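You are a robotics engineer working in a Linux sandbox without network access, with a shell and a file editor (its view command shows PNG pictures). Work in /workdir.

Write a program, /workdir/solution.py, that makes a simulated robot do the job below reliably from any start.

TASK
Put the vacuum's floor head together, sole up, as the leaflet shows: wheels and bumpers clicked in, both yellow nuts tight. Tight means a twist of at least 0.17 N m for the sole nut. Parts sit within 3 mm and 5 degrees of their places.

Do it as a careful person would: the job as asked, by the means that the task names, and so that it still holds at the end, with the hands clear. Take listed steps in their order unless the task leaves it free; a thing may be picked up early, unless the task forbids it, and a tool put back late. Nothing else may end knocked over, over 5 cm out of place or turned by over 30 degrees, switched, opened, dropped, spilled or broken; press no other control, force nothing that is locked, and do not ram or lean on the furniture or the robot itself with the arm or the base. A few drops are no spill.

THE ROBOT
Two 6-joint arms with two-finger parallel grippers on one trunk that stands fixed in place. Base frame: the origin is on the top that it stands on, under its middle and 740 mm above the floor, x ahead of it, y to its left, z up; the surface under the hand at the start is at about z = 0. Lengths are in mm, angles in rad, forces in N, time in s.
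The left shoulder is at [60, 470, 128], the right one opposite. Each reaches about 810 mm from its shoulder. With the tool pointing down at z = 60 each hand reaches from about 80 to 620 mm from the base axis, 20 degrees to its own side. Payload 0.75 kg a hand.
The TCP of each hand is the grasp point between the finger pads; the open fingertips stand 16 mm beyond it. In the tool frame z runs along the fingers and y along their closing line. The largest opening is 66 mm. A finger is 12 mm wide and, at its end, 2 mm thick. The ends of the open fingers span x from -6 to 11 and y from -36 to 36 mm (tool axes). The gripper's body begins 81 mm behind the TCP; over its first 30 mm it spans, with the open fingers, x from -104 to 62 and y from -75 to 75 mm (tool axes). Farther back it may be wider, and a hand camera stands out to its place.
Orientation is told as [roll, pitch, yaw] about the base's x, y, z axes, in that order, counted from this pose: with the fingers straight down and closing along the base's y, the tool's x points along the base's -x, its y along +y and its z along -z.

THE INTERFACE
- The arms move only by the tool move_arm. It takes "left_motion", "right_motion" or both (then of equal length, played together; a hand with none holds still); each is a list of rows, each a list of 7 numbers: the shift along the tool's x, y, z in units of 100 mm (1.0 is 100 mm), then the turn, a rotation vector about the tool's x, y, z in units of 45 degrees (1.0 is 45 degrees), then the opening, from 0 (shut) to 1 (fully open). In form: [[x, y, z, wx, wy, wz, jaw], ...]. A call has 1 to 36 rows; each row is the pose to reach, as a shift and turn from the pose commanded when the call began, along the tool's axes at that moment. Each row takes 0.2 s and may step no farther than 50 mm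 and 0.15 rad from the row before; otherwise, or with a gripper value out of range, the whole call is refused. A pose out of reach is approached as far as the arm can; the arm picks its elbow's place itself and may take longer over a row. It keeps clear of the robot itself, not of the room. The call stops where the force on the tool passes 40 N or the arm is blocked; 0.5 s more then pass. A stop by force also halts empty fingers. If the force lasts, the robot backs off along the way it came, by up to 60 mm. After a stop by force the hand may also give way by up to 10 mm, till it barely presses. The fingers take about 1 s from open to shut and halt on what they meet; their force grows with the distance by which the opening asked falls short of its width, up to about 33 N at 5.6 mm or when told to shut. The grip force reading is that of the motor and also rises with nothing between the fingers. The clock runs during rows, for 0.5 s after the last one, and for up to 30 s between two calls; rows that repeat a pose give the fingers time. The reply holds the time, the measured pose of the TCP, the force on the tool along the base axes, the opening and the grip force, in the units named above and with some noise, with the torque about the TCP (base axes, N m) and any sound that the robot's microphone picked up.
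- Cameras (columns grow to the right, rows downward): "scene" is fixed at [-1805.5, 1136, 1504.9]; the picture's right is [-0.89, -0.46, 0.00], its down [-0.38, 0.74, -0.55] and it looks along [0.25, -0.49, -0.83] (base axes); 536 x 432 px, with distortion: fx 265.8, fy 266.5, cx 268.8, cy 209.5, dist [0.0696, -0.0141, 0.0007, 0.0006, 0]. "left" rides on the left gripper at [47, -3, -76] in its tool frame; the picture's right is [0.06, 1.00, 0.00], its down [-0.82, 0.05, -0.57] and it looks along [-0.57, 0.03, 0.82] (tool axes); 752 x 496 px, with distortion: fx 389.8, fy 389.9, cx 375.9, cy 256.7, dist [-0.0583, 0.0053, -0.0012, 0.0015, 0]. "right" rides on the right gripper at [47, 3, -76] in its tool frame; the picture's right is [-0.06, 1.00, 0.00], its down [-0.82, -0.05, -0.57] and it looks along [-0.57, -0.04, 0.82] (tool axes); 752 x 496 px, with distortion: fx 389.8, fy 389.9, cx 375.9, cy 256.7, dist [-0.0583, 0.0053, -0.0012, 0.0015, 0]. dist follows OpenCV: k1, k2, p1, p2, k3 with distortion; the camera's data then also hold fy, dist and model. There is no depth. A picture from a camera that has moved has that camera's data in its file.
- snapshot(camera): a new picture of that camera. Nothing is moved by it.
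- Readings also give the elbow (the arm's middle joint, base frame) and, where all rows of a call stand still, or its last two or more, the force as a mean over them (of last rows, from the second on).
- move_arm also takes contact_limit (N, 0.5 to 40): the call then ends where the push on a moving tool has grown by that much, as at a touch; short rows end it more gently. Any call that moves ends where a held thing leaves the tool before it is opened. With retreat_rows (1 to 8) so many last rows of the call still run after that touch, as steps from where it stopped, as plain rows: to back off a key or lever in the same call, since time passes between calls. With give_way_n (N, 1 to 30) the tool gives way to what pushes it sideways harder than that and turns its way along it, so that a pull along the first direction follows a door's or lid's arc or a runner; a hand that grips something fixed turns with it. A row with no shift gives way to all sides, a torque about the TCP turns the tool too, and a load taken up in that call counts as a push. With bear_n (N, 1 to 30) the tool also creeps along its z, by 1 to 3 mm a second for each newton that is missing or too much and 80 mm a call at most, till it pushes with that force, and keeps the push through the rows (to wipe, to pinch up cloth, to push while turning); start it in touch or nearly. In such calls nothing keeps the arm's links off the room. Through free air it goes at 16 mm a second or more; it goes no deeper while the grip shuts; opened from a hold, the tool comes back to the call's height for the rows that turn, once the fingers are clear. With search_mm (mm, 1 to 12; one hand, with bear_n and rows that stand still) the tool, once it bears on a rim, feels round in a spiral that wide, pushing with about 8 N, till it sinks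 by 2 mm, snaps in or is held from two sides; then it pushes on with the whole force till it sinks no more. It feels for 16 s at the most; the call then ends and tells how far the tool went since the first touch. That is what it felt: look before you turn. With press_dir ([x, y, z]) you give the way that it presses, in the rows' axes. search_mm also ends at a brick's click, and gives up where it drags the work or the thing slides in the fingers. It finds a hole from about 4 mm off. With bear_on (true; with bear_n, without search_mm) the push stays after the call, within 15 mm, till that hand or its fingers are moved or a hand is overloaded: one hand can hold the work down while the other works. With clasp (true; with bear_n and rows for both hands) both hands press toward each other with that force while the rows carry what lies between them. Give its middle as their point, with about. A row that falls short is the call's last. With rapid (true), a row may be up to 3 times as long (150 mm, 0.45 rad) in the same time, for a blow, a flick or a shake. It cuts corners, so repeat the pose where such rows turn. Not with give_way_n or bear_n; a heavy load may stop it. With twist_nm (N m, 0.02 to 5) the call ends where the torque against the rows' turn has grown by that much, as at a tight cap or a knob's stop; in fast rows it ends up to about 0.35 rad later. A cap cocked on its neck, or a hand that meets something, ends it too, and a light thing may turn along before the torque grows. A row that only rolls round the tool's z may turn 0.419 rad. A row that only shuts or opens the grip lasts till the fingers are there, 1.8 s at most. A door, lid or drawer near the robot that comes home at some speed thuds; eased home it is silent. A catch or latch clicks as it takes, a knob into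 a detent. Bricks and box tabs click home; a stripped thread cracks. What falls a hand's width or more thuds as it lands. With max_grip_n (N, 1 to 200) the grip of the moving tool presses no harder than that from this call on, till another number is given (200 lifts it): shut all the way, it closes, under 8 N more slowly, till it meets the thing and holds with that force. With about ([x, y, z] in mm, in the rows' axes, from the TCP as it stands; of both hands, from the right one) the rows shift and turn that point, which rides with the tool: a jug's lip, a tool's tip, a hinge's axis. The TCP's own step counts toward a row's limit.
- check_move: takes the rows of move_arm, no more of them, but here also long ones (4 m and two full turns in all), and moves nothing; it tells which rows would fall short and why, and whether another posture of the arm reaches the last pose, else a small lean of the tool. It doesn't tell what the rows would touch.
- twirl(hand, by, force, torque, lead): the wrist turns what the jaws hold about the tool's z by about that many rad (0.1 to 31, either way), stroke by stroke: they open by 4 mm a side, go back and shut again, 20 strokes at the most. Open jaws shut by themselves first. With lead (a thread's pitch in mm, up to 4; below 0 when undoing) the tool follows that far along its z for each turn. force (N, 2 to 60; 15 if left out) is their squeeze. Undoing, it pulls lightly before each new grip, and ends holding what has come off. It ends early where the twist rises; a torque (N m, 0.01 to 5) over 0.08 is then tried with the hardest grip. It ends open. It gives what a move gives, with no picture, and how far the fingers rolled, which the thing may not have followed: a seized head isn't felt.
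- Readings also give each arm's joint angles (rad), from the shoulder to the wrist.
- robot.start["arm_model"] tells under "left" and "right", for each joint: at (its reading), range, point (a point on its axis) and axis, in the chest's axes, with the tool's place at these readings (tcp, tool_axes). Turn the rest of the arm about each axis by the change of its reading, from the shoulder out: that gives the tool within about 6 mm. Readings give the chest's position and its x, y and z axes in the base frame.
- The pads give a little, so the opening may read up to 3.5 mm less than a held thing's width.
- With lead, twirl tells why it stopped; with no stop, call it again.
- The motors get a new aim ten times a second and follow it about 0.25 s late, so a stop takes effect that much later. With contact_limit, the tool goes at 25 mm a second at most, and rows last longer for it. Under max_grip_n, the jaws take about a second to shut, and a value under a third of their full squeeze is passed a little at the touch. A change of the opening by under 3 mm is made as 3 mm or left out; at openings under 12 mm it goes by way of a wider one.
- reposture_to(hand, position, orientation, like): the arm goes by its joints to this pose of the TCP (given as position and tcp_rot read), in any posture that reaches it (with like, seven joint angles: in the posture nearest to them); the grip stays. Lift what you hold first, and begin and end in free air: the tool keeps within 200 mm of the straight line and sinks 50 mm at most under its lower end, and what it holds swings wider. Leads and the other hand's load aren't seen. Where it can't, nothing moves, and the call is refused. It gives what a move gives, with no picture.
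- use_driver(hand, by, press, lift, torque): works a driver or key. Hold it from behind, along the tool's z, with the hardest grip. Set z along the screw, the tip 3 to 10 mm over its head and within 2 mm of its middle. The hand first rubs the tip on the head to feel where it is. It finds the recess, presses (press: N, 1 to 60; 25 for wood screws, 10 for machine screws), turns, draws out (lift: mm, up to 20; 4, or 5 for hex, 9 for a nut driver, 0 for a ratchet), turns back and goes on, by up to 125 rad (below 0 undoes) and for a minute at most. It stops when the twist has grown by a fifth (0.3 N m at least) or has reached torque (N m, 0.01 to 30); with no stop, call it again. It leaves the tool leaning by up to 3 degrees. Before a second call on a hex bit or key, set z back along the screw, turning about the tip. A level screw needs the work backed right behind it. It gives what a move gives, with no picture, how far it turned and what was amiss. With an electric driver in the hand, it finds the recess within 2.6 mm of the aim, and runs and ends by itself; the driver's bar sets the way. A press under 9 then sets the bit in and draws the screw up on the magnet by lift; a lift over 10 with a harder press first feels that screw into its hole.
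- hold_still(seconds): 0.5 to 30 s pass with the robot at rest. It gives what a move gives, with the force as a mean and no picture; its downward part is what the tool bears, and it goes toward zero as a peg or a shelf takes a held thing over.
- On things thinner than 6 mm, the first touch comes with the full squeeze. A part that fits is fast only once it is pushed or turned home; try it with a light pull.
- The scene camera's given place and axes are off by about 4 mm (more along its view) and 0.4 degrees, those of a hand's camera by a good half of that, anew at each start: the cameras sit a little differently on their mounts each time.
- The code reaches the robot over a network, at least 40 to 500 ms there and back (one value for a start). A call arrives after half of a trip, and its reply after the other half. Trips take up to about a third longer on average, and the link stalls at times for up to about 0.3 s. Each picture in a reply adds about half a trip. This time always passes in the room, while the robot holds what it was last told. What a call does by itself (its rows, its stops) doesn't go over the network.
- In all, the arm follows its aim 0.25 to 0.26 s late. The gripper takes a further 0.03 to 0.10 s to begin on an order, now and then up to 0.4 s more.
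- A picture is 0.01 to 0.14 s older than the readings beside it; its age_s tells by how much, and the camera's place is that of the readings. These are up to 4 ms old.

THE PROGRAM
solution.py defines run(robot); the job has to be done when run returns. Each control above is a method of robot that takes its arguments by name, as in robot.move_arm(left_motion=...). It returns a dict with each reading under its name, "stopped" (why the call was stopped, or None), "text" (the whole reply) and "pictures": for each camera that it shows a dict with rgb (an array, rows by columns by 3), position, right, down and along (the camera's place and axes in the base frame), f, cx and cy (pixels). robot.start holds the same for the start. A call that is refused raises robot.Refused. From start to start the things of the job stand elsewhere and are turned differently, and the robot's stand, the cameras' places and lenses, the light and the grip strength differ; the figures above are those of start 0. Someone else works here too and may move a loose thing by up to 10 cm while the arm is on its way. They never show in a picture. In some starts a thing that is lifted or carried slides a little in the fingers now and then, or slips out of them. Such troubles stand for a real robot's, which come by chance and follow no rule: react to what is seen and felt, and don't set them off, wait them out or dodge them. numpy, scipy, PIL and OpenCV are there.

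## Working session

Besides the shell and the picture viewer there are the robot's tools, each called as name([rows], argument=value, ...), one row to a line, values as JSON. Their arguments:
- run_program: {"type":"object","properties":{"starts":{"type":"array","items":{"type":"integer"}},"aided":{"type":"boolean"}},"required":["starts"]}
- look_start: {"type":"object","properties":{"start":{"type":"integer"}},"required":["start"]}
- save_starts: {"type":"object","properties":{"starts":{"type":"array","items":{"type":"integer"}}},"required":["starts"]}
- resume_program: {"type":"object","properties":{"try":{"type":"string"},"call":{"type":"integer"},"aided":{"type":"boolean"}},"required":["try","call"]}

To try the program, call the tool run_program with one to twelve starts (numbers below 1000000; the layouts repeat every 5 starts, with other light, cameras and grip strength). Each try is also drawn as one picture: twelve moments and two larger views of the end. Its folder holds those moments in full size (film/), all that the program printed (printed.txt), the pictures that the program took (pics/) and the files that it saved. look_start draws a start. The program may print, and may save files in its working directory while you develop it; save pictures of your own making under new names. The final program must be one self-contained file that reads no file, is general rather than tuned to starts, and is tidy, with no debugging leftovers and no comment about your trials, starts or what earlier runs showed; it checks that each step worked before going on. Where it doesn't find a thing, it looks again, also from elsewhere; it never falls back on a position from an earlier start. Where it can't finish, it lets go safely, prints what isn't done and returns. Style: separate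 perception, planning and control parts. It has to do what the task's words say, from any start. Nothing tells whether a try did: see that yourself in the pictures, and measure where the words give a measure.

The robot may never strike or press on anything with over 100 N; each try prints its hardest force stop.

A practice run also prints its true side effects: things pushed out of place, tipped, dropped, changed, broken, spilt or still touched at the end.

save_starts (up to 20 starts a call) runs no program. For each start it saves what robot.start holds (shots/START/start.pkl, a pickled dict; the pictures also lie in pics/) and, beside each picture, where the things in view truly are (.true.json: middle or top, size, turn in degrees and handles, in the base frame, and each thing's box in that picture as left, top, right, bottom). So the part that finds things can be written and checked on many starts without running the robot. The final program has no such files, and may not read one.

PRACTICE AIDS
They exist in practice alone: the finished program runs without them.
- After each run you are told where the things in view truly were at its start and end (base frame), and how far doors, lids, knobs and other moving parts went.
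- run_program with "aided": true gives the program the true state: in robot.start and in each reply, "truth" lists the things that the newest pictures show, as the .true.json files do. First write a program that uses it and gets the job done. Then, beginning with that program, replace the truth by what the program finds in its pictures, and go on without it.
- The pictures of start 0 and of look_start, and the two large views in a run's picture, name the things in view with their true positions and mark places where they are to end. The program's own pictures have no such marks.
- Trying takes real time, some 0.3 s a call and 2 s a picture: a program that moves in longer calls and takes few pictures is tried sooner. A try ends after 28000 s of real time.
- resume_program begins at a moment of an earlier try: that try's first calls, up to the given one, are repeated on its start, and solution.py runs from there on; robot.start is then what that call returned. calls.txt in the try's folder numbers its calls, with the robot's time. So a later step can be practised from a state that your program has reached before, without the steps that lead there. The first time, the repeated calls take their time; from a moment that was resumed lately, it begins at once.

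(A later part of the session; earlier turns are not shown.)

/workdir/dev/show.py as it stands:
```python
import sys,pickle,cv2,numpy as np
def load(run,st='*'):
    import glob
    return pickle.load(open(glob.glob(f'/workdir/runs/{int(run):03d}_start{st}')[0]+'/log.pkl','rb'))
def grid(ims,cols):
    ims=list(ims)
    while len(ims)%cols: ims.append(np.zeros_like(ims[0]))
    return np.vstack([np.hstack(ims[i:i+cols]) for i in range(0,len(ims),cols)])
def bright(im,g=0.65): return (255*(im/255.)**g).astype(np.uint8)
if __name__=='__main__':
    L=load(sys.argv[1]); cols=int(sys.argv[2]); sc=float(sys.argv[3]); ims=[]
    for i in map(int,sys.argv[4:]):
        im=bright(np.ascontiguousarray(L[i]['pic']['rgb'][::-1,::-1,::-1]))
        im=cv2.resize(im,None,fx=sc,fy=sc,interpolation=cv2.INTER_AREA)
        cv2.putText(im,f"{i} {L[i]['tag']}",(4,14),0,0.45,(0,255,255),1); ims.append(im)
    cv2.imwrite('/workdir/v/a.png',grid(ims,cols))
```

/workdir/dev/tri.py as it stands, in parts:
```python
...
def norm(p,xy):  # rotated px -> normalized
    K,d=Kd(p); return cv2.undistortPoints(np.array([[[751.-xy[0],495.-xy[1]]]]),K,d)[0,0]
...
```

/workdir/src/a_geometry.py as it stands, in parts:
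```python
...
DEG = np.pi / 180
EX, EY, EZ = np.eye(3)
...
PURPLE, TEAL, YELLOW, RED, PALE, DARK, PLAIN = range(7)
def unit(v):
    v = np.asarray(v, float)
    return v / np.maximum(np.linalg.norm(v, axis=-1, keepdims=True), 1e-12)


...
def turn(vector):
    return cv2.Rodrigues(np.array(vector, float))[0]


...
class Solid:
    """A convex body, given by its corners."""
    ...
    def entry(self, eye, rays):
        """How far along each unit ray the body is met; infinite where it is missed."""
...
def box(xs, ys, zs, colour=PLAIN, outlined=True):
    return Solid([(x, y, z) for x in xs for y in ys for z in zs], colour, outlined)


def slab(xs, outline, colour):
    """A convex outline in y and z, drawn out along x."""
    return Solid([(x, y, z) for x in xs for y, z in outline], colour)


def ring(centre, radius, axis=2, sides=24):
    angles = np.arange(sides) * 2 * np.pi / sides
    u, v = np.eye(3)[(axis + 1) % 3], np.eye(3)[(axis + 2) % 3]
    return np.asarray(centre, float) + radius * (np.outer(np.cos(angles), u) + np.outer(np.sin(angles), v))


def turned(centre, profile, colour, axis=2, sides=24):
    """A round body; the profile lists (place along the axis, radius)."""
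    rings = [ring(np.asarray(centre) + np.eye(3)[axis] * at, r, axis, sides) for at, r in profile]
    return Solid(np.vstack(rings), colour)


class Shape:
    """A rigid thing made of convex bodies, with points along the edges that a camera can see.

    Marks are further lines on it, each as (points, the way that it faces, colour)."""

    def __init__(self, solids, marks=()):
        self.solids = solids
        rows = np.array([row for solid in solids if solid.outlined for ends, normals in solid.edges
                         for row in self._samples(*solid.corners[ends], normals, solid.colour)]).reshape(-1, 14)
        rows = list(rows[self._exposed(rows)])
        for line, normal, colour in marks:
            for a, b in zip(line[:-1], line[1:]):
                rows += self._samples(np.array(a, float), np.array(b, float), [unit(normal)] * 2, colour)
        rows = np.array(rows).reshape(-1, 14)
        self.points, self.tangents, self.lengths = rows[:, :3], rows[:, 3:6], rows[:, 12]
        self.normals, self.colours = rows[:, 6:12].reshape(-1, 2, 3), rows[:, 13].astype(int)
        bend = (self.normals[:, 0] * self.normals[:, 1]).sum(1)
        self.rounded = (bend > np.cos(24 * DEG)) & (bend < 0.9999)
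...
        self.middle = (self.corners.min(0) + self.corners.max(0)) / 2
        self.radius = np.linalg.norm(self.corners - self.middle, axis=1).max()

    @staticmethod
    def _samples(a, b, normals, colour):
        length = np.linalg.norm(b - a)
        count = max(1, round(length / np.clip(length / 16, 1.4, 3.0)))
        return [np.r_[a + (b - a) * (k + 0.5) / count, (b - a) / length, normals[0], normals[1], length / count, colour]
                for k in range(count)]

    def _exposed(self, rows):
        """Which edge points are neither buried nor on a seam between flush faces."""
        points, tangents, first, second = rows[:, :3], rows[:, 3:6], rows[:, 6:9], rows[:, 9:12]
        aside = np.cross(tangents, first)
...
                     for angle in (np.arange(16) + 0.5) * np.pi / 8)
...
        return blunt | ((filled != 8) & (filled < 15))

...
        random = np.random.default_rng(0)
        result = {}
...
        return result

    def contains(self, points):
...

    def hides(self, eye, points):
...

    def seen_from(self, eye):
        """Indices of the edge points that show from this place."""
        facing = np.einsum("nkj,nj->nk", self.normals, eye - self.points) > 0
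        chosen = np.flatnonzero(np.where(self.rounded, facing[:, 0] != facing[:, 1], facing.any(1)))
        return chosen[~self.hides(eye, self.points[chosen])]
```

View /workdir/v/a.png

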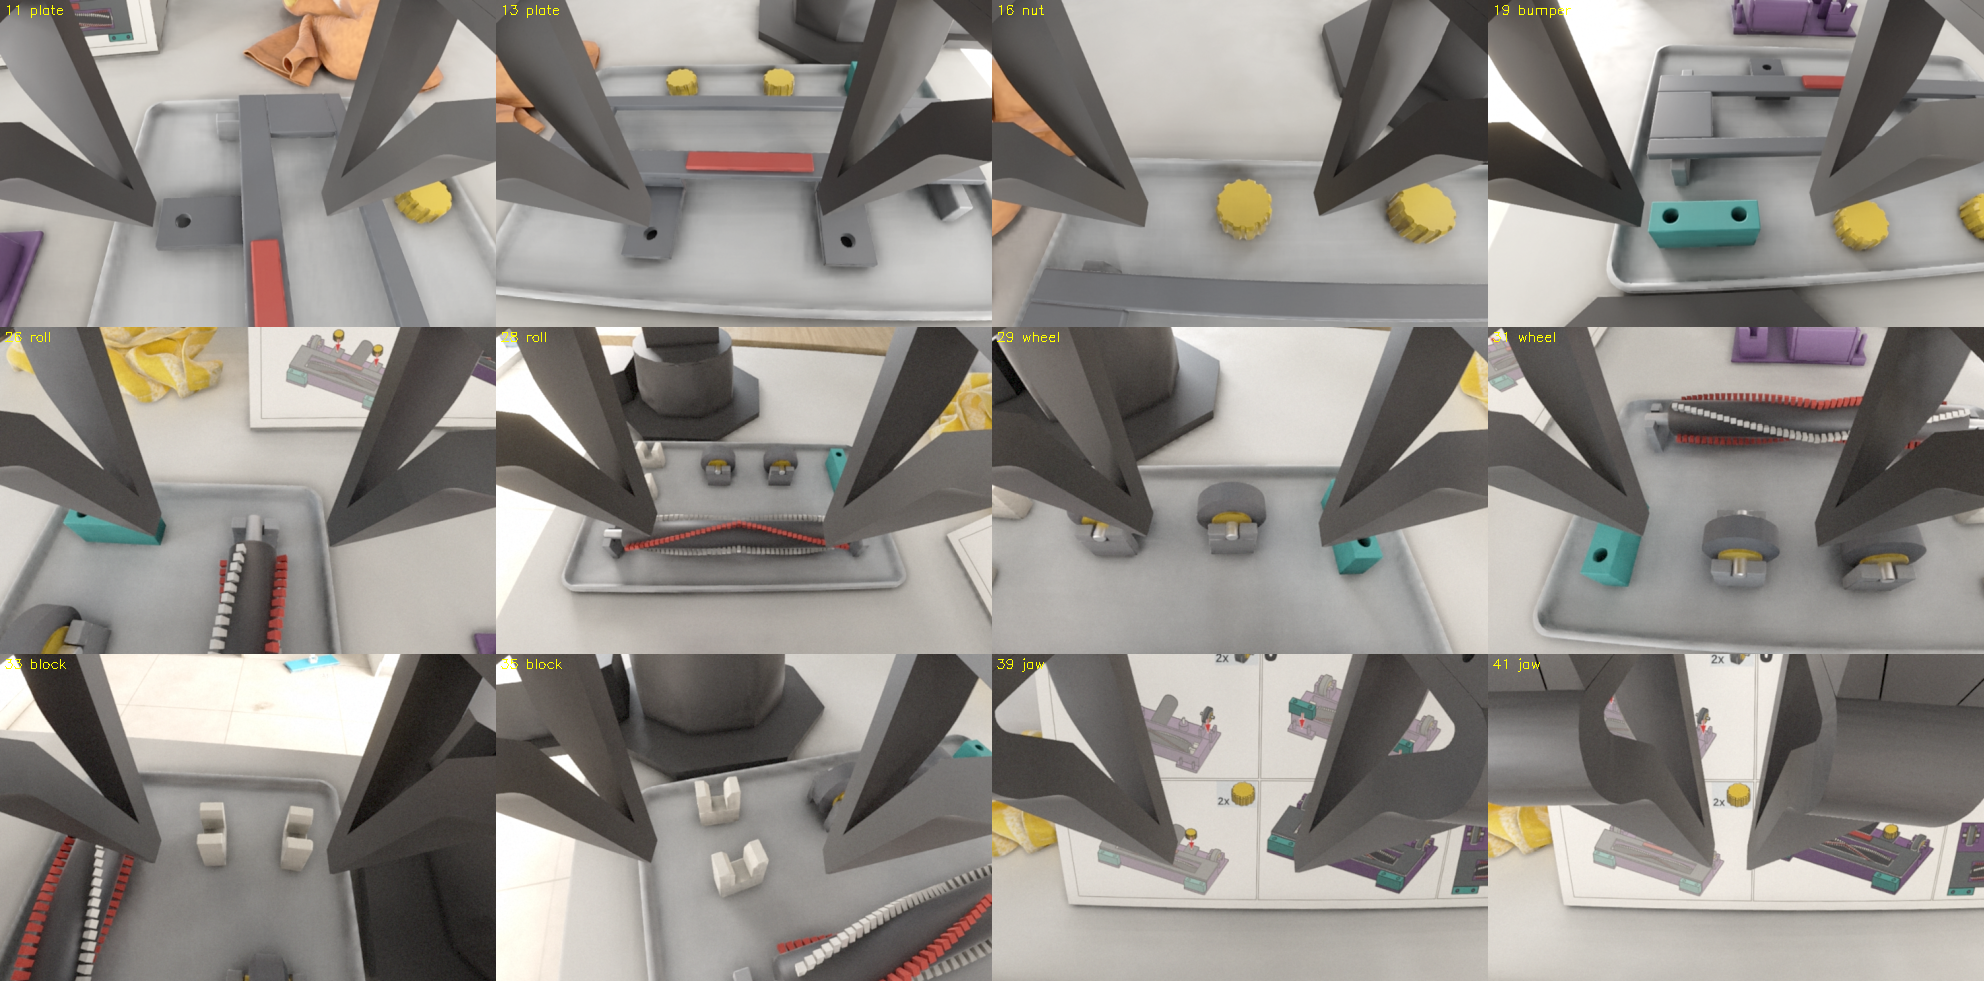

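```bash
cd /workdir && cat > src/b_parts.py <<'E'
# ======================================================================================
# The parts and the gripper: shapes, seats and holds
# The shell's axes: origin under the trough's middle, x along the trough, y toward the neck
# ======================================================================================

SIDES = (-1, 1)
FINGERTIP = 16.5
WIDEST = 66.0


def fork(xs, middle, half_width, heights, slot, chamfer, colour):
    """Two prongs with a slot between them; heights are those of the foot, the slot's floor and the top."""
    foot, floor, top = heights
    prong = [(slot, foot), (half_width, foot), (half_width, top), (slot + chamfer[0], top), (slot, top - chamfer[1])]
    return [box(xs, (middle - slot, middle + slot), (foot, floor), colour),
            *(slab(xs, [(middle + side * y, z) for y, z in prong], colour) for side in SIDES)]


def hole(centre, radius, colour):
    rim = ring(centre, radius, sides=16)
    return np.vstack([rim, rim[:1]]), EZ, colour


def shell_shape():
    length = (-129.3, 129.3)
    solids = [box(length, (-29.9, 86.2), (0, 3.8), PURPLE), turned((0, 0, 16.6), [(29.9, 17.2), (114.8, 17.2)], DARK, 1)]
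    for s in SIDES:
        solids += [box(length, (s * 26.15, s * 29.9), (3.8, 33.1), PURPLE),
                   box((s * 113.6, s * 129.3), (-26.15, 26.15), (3.8, 33.1), PURPLE),
                   box((s * 97.2, s * 100.3), (-26.15, 26.15), (3.8, 10.5), PURPLE),
                   box((s * 80.4, s * 129.8), (-43.6, -29.9), (0, 6.9), PURPLE),
                   turned((s * 52, 65, 0), [(3.8, 10), (19.3, 10)], PURPLE),
                   turned((s * 52, 65, 0), [(19.3, 3), (34.2, 3), (35.7, 2)], PLAIN, sides=16)]
        solids += [box((s * 100.3, s * 113.6), (t * 12.6, t * 26.15), (3.8, 10.5), PURPLE) for t in SIDES]
        solids += [turned((s * x, -38, 0), [(6.9, 3), (24.2, 3), (25.7, 2)], PURPLE, sides=16) for x in (90, 120)]
        for inner, outer in ((93.5, 99.4), (118.5, 124.3)):
            solids += fork((s * inner, s * outer), 65, 12.9, (3.8, 21.1, 30.6), 3.5, (1.9, 3), PURPLE)
    return Shape(solids)


def block_shape():
    return Shape(fork((-6, 6), 0, 12, (0, 14, 29), 4.5, (2.3, 4.5), PALE))


def roll_shape():
    bristles = Solid(np.vstack([ring((x, 0, 0), 11, 0, 12) for x in (-90, 90)]), RED, outlined=False)
    return Shape([turned((0, 0, 0), [(-94.7, 11.4), (94.7, 11.4)], DARK, 0), bristles,
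                  turned((0, 0, 0), [(-112, 4), (112, 4)], PLAIN, 0, 16)])


def wheel_shape():
    return Shape([turned((0, 0, 0), [(-7, 15), (-5, 18), (5, 18), (7, 15)], DARK, 0, 32),
                  turned((0, 0, 0), [(-8.7, 10.2), (8.7, 10.2)], YELLOW, 0),
                  turned((0, 0, 0), [(-16, 3), (16, 3)], PLAIN, 0, 16)])


def bumper_shape():
    return Shape([box((-24, 24), (-7, 7), (0, 24), TEAL)], [hole((s * 15, 0, 24), 3.5, TEAL) for s in SIDES])


def plate_shape():
    solids = [box((-130, 130), (-30, -19.5), (0, 4.9), DARK), box((-130, 130), (19.3, 35.2), (0, 4.9), DARK),
              box((-35, 35), (22, 33), (4.9, 7.7), RED)]
    for s in SIDES:
        solids += [box((s * 96.3, s * 130), (-19.5, 19.3), (0, 4.9), DARK),
                   box((s * 39, s * 65), (31, 35), (-9.5, 0), DARK),
                   box((s * 39, s * 65), (31, 77), (-14, -9.5), DARK)]
    return Shape(solids, [hole((s * 52, 65, -9.5), 3.6, DARK) for s in SIDES])


def nut_shape():
    return Shape([turned((0, 0, 0), [(0, 12.5), (14, 12.5)], YELLOW)])


def finger_solids(gap):
    """Both fingers in the tool's axes, a little larger than they are."""
    blade = [(-2.2, -0.7, 17.2), (9.7, -0.7, 17.2), (9.7, 2, 17.2), (-2.2, 2, 17.2),
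             (-18, 3.2, -26), (-18, 22, -26), (17.5, 3.2, -26), (17.5, 23.5, -26)]
    middle = [(-18, 3.2, -26), (-18, 22, -26), (17.5, 3.2, -26), (17.5, 23.5, -26),
              (-22, 5, -62), (-22, 42, -62), (22, 6, -39), (24, 42, -62), (10, 6, -62)]
    root = [(x, y, z) for y in (10, 75) for x, z in [(8, -44), (19, -38), (23, -43), (27, -52), (25, -62), (-15, -62)]]
    return [Solid([(x, s * (gap / 2 + y), z) for x, y, z in corners], outlined=False)
            for s in SIDES for corners in (blade, middle, root)]


def open_fingers_shape():
    """The lines by which the open fingertips stand out in their own camera's picture."""
    line = [(16.3, 22.2, -25.7), (8.8, 0.2, 17.0), (-1.4, 0.0, 16.4), (-16.5, 4.1, -25.7)]
    return Shape([], [([(x, s * (WIDEST / 2 + y), z) for x, y, z in line], -EZ, PLAIN) for s in SIDES])


@dataclass(frozen=True)
class Hold:
    """Where the pads take a part: they meet `centre` with their spot `pad` and close along one of `lines`."""
    centre: tuple
    lines: tuple
    width: float
    pad: tuple
    leans: tuple
    play: tuple


@dataclass(frozen=True, eq=False)
class Kind:
    """A sort of part.

    colours: the least share of each colour's bodies that has to show in that colour
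    twins: in how many turns about the upright it looks the same
    round_about: its axis of revolution, if it has one
    rest: the height of its origin as it is laid out
    seats: where its origin belongs in the shell
    narrows: heights over the seat just above which it has to be well aimed
    clicks: whether it has to be pushed home"""
    name: str
    shape: Shape
    colours: dict
    twins: int
    rest: float
    round_about: int = None
    seats: tuple = ()
    narrows: tuple = ()
    clicks: bool = False
    hold: Hold = None


LEANS = (0, -8, 8, -16, 16, -24, 24, -32, 32)
ALL_ROUND = tuple(turn(EZ * angle * DEG) @ EX for angle in range(0, 180, 30))

SHELL = Kind("shell", shell_shape(), {PURPLE: 0.3}, twins=1, rest=0)
BLOCK = Kind("bearing block", block_shape(), {PALE: 0.3}, twins=2, rest=4,
             seats=((-107, 0, 3.9), (107, 0, 3.9)), narrows=(30, 7),
             hold=Hold((0, 0, 23), (EY,), 24, (2.5, 0, 10.5), LEANS, (0.5, 2, 0.5)))
ROLL = Kind("brush roll", roll_shape(), {DARK: 0.3, RED: 0.02}, twins=2, rest=26, round_about=0,
            seats=((0, 0, 22),), narrows=(16.5,),
            hold=Hold((0, 0, 0), (EY,), 23, (2.5, 0, 12.5), (0, -8, 8), (0.1, 1, 0.7)))
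WHEEL = Kind("wheel", wheel_shape(), {DARK: 0.3, YELLOW: 0.01}, twins=2, rest=26, round_about=0,
             seats=((109, 65, 24), (-109, 65, 24)), narrows=(17,), clicks=True,
             hold=Hold((0, 0, 0), (EY,), 36, (2.5, 0, 9.5), LEANS, (0.1, 2, 1)))
BUMPER = Kind("bumper", bumper_shape(), {TEAL: 0.5}, twins=2, rest=4,
              seats=((-105, -38, 7), (105, -38, 7)), narrows=(19,), clicks=True,
              hold=Hold((0, 0, 16), (EX,), 48, (2.5, 0, 10.5), LEANS, (0.5, 2, 0.7)))
PLATE = Kind("sole plate", plate_shape(), {DARK: 0.3, RED: 0.4}, twins=1, rest=22,
             seats=((0, 0, 33.3),), narrows=(17,),
             hold=Hold((18, 27.25, 2.5), (EY,), 16, (2.5, 0, 12.5), (0, -8, 8), (1.5, 1.5, 0.7)))
NUT = Kind("nut", nut_shape(), {YELLOW: 0.6}, twins=12, rest=4, round_about=2,
           seats=((52, 65, 23.8), (-52, 65, 23.8)), narrows=(12.5,),
           hold=Hold((0, 0, 9), ALL_ROUND, 24.5, (0, 0, 11.5), (0,), (0.5, 2, 0.1)))
LEAFLET_ORDER = (BLOCK, ROLL, WHEEL, BUMPER, PLATE, NUT)
FINGERS = Kind("fingers", open_fingers_shape(), {}, twins=1, rest=0)


E
python3 - <<'E'
import re
p='/workdir/src/a_geometry.py'; s=open(p).read()
a=s.index('class Shape:')
s=s[:a]+'''class Shape:
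    """A rigid thing made of convex bodies, with points along the edges that a camera can see.

    Marks are further lines on it, each as (points, the way that it faces, colour)."""

    def __init__(self, solids, marks=()):
        self.solids = solids
        rows = np.array([row for solid in solids if solid.outlined for ends, normals in solid.edges
                         for row in self._samples(*solid.corners[ends], normals, solid.colour)]).reshape(-1, 14)
        rows = list(rows[self._exposed(rows)])
        for line, normal, colour in marks:
            for a, b in zip(line[:-1], line[1:]):
                rows += self._samples(np.array(a, float), np.array(b, float), [unit(normal)] * 2, colour)
        rows = np.array(rows).reshape(-1, 14)
        self.points, self.tangents, self.lengths = rows[:, :3], rows[:, 3:6], rows[:, 12]
        self.normals, self.colours = rows[:, 6:12].reshape(-1, 2, 3), rows[:, 13].astype(int)
        bend = (self.normals[:, 0] * self.normals[:, 1]).sum(1)
        self.rounded = (bend > np.cos(24 * DEG)) & (bend < 0.9999)
        self.corners = np.vstack([solid.corners for solid in solids] or [self.points])
        self.middle = (self.corners.min(0) + self.corners.max(0)) / 2
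        self.radius = np.linalg.norm(self.corners - self.middle, axis=1).max()

    @staticmethod
    def _samples(a, b, normals, colour):
        length = np.linalg.norm(b - a)
        count = max(1, round(length / np.clip(length / 16, 1.4, 3.0)))
        return [np.r_[a + (b - a) * (k + 0.5) / count, (b - a) / length, normals[0], normals[1], length / count, colour]
                for k in range(count)]

    def _exposed(self, rows):
        """Which edge points are neither buried nor on a seam between flush faces."""
        points, tangents, first, second = rows[:, :3], rows[:, 3:6], rows[:, 6:9], rows[:, 9:12]
        aside = np.cross(tangents, first)
        filled = sum(self.contains(points + 0.15 * (np.cos(angle) * first + np.sin(angle) * aside)).astype(int)
                     for angle in (np.arange(16) + 0.5) * np.pi / 8)
        blunt = ((first * second).sum(1) > np.cos(40 * DEG)) & ~self.contains(points + 0.1 * (first + second))
        return blunt | ((filled != 8) & (filled < 15))

    @cached_property
    def probes(self):
        """For each colour, points spread through the bodies of that colour."""
        random = np.random.default_rng(0)
        result = {}
        for colour in {solid.colour for solid in self.solids}:
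            bodies = [solid for solid in self.solids if solid.colour == colour]
            corners = np.vstack([solid.corners for solid in bodies])
            points = random.uniform(corners.min(0), corners.max(0), (4000, 3))
            result[colour] = points[np.any([solid.contains(points) for solid in bodies], axis=0)][:100]
        return result

    def contains(self, points):
        inside = np.zeros(len(points), bool)
        for solid in self.solids:
            inside |= solid.contains(points)
        return inside

    def hides(self, eye, points):
        rays, distances = unit(points - eye), np.linalg.norm(points - eye, axis=1)
        hidden = np.zeros(len(points), bool)
        for solid in self.solids:
            hidden |= solid.entry(eye, rays) < distances - 0.6
        return hidden

    def seen_from(self, eye):
        """Indices of the edge points that show from this place."""
        facing = np.einsum("nkj,nj->nk", self.normals, eye - self.points) > 0
        chosen = np.flatnonzero(np.where(self.rounded, facing[:, 0] != facing[:, 1], facing.any(1)))
        return chosen[~self.hides(eye, self.points[chosen])]


'''
open(p,'w').write(s)
E
cat > /tmp/c.py <<'E'
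import sys; sys.path.insert(0,'dev')
from show import *
L=load(5)
# (index, x, y in the 0.66-scaled rotated tile)
pts={'plate':[(11,310,115),(13,300,103),(16,300,300),(19,190,115)],'red':[(11,265,280),(13,250,161),(28,240,197),(26,281,260)],'tray':[(11,190,150),(13,250,230),(33,260,250),(35,300,150),(29,250,280),(31,280,160)],
'table':[(16,250,80),(26,400,290),(28,250,300),(35,70,280),(33,200,100)],'block':[(33,212,155),(33,212,200),(33,300,160),(33,292,205),(35,235,235),(35,225,205),(35,215,162),(35,232,130)],
'wheel':[(29,238,165),(29,215,190),(31,250,200),(31,225,225),(28,222,128)],'hub':[(29,238,190),(31,250,226),(28,222,137)],'core':[(26,258,260),(28,240,210)],'nut':[(16,250,205),(16,250,232),(19,375,220)],'teal':[(19,215,213),(19,215,238),(31,120,215),(26,110,205)],'purple':[(11,15,280),(31,300,20),(19,290,15)],'shirt':[(11,330,30)],'towel':[(26,170,40)]}
for k,v in pts.items():
    o=[]
    for i,x,y in v:
        im=cv2.GaussianBlur(L[i]['pic']['rgb'][::-1,::-1].astype(np.float32),(0,0),1.3); c=im[int(y/.66),int(x/.66)]
        f=im[::4,::4].reshape(-1,3); g=f[(np.ptp(f,axis=1)<.25*f.max(1))&(f.max(1)<250)]; b=g.mean(1); w=np.median(g[b>np.median(b)],0)
        h=cv2.cvtColor((c/w)[None,None].astype(np.float32),cv2.COLOR_RGB2HSV)[0,0]
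        o.append(f'({h[0]:.0f},{h[1]:.2f},{h[2]:.2f})')
    print(k,*o)
E
python3 /tmp/c.py
```

```text
plate (228,0.07,0.59) (226,0.07,0.59) (223,0.07,0.56) (230,0.03,0.90)
red (3,0.69,1.03) (3,0.69,0.98) (1,0.62,0.76) (2,0.67,0.48)
tray (210,0.04,1.10) (221,0.01,1.01) (228,0.01,1.00) (208,0.03,0.81) (103,0.01,0.83) (213,0.02,0.90)
table (38,0.04,1.21) (310,0.01,1.00) (6,0.01,0.96) (6,0.01,1.60) (36,0.04,1.81)
block (39,0.08,1.95) (36,0.12,1.22) (40,0.10,1.85) (31,0.13,1.14) (34,0.06,0.96) (38,0.04,1.59) (35,0.11,1.11) (42,0.03,1.80)
wheel (219,0.08,0.51) (273,0.00,0.34) (228,0.09,0.44) (217,0.15,0.43) (227,0.06,0.51)
hub (44,0.81,0.83) (46,0.72,1.01) (45,0.89,0.61)
core (351,0.06,0.28) (278,0.05,0.27)
nut (45,0.75,1.15) (44,0.66,0.78) (46,0.78,1.37)
teal (177,0.52,0.95) (177,0.64,0.49) (178,0.61,0.97) (181,0.63,0.65)
purple (279,0.50,0.32) (279,0.39,0.42) (283,0.40,0.61)
shirt (24,0.53,1.39)
towel (46,0.30,1.28)
```

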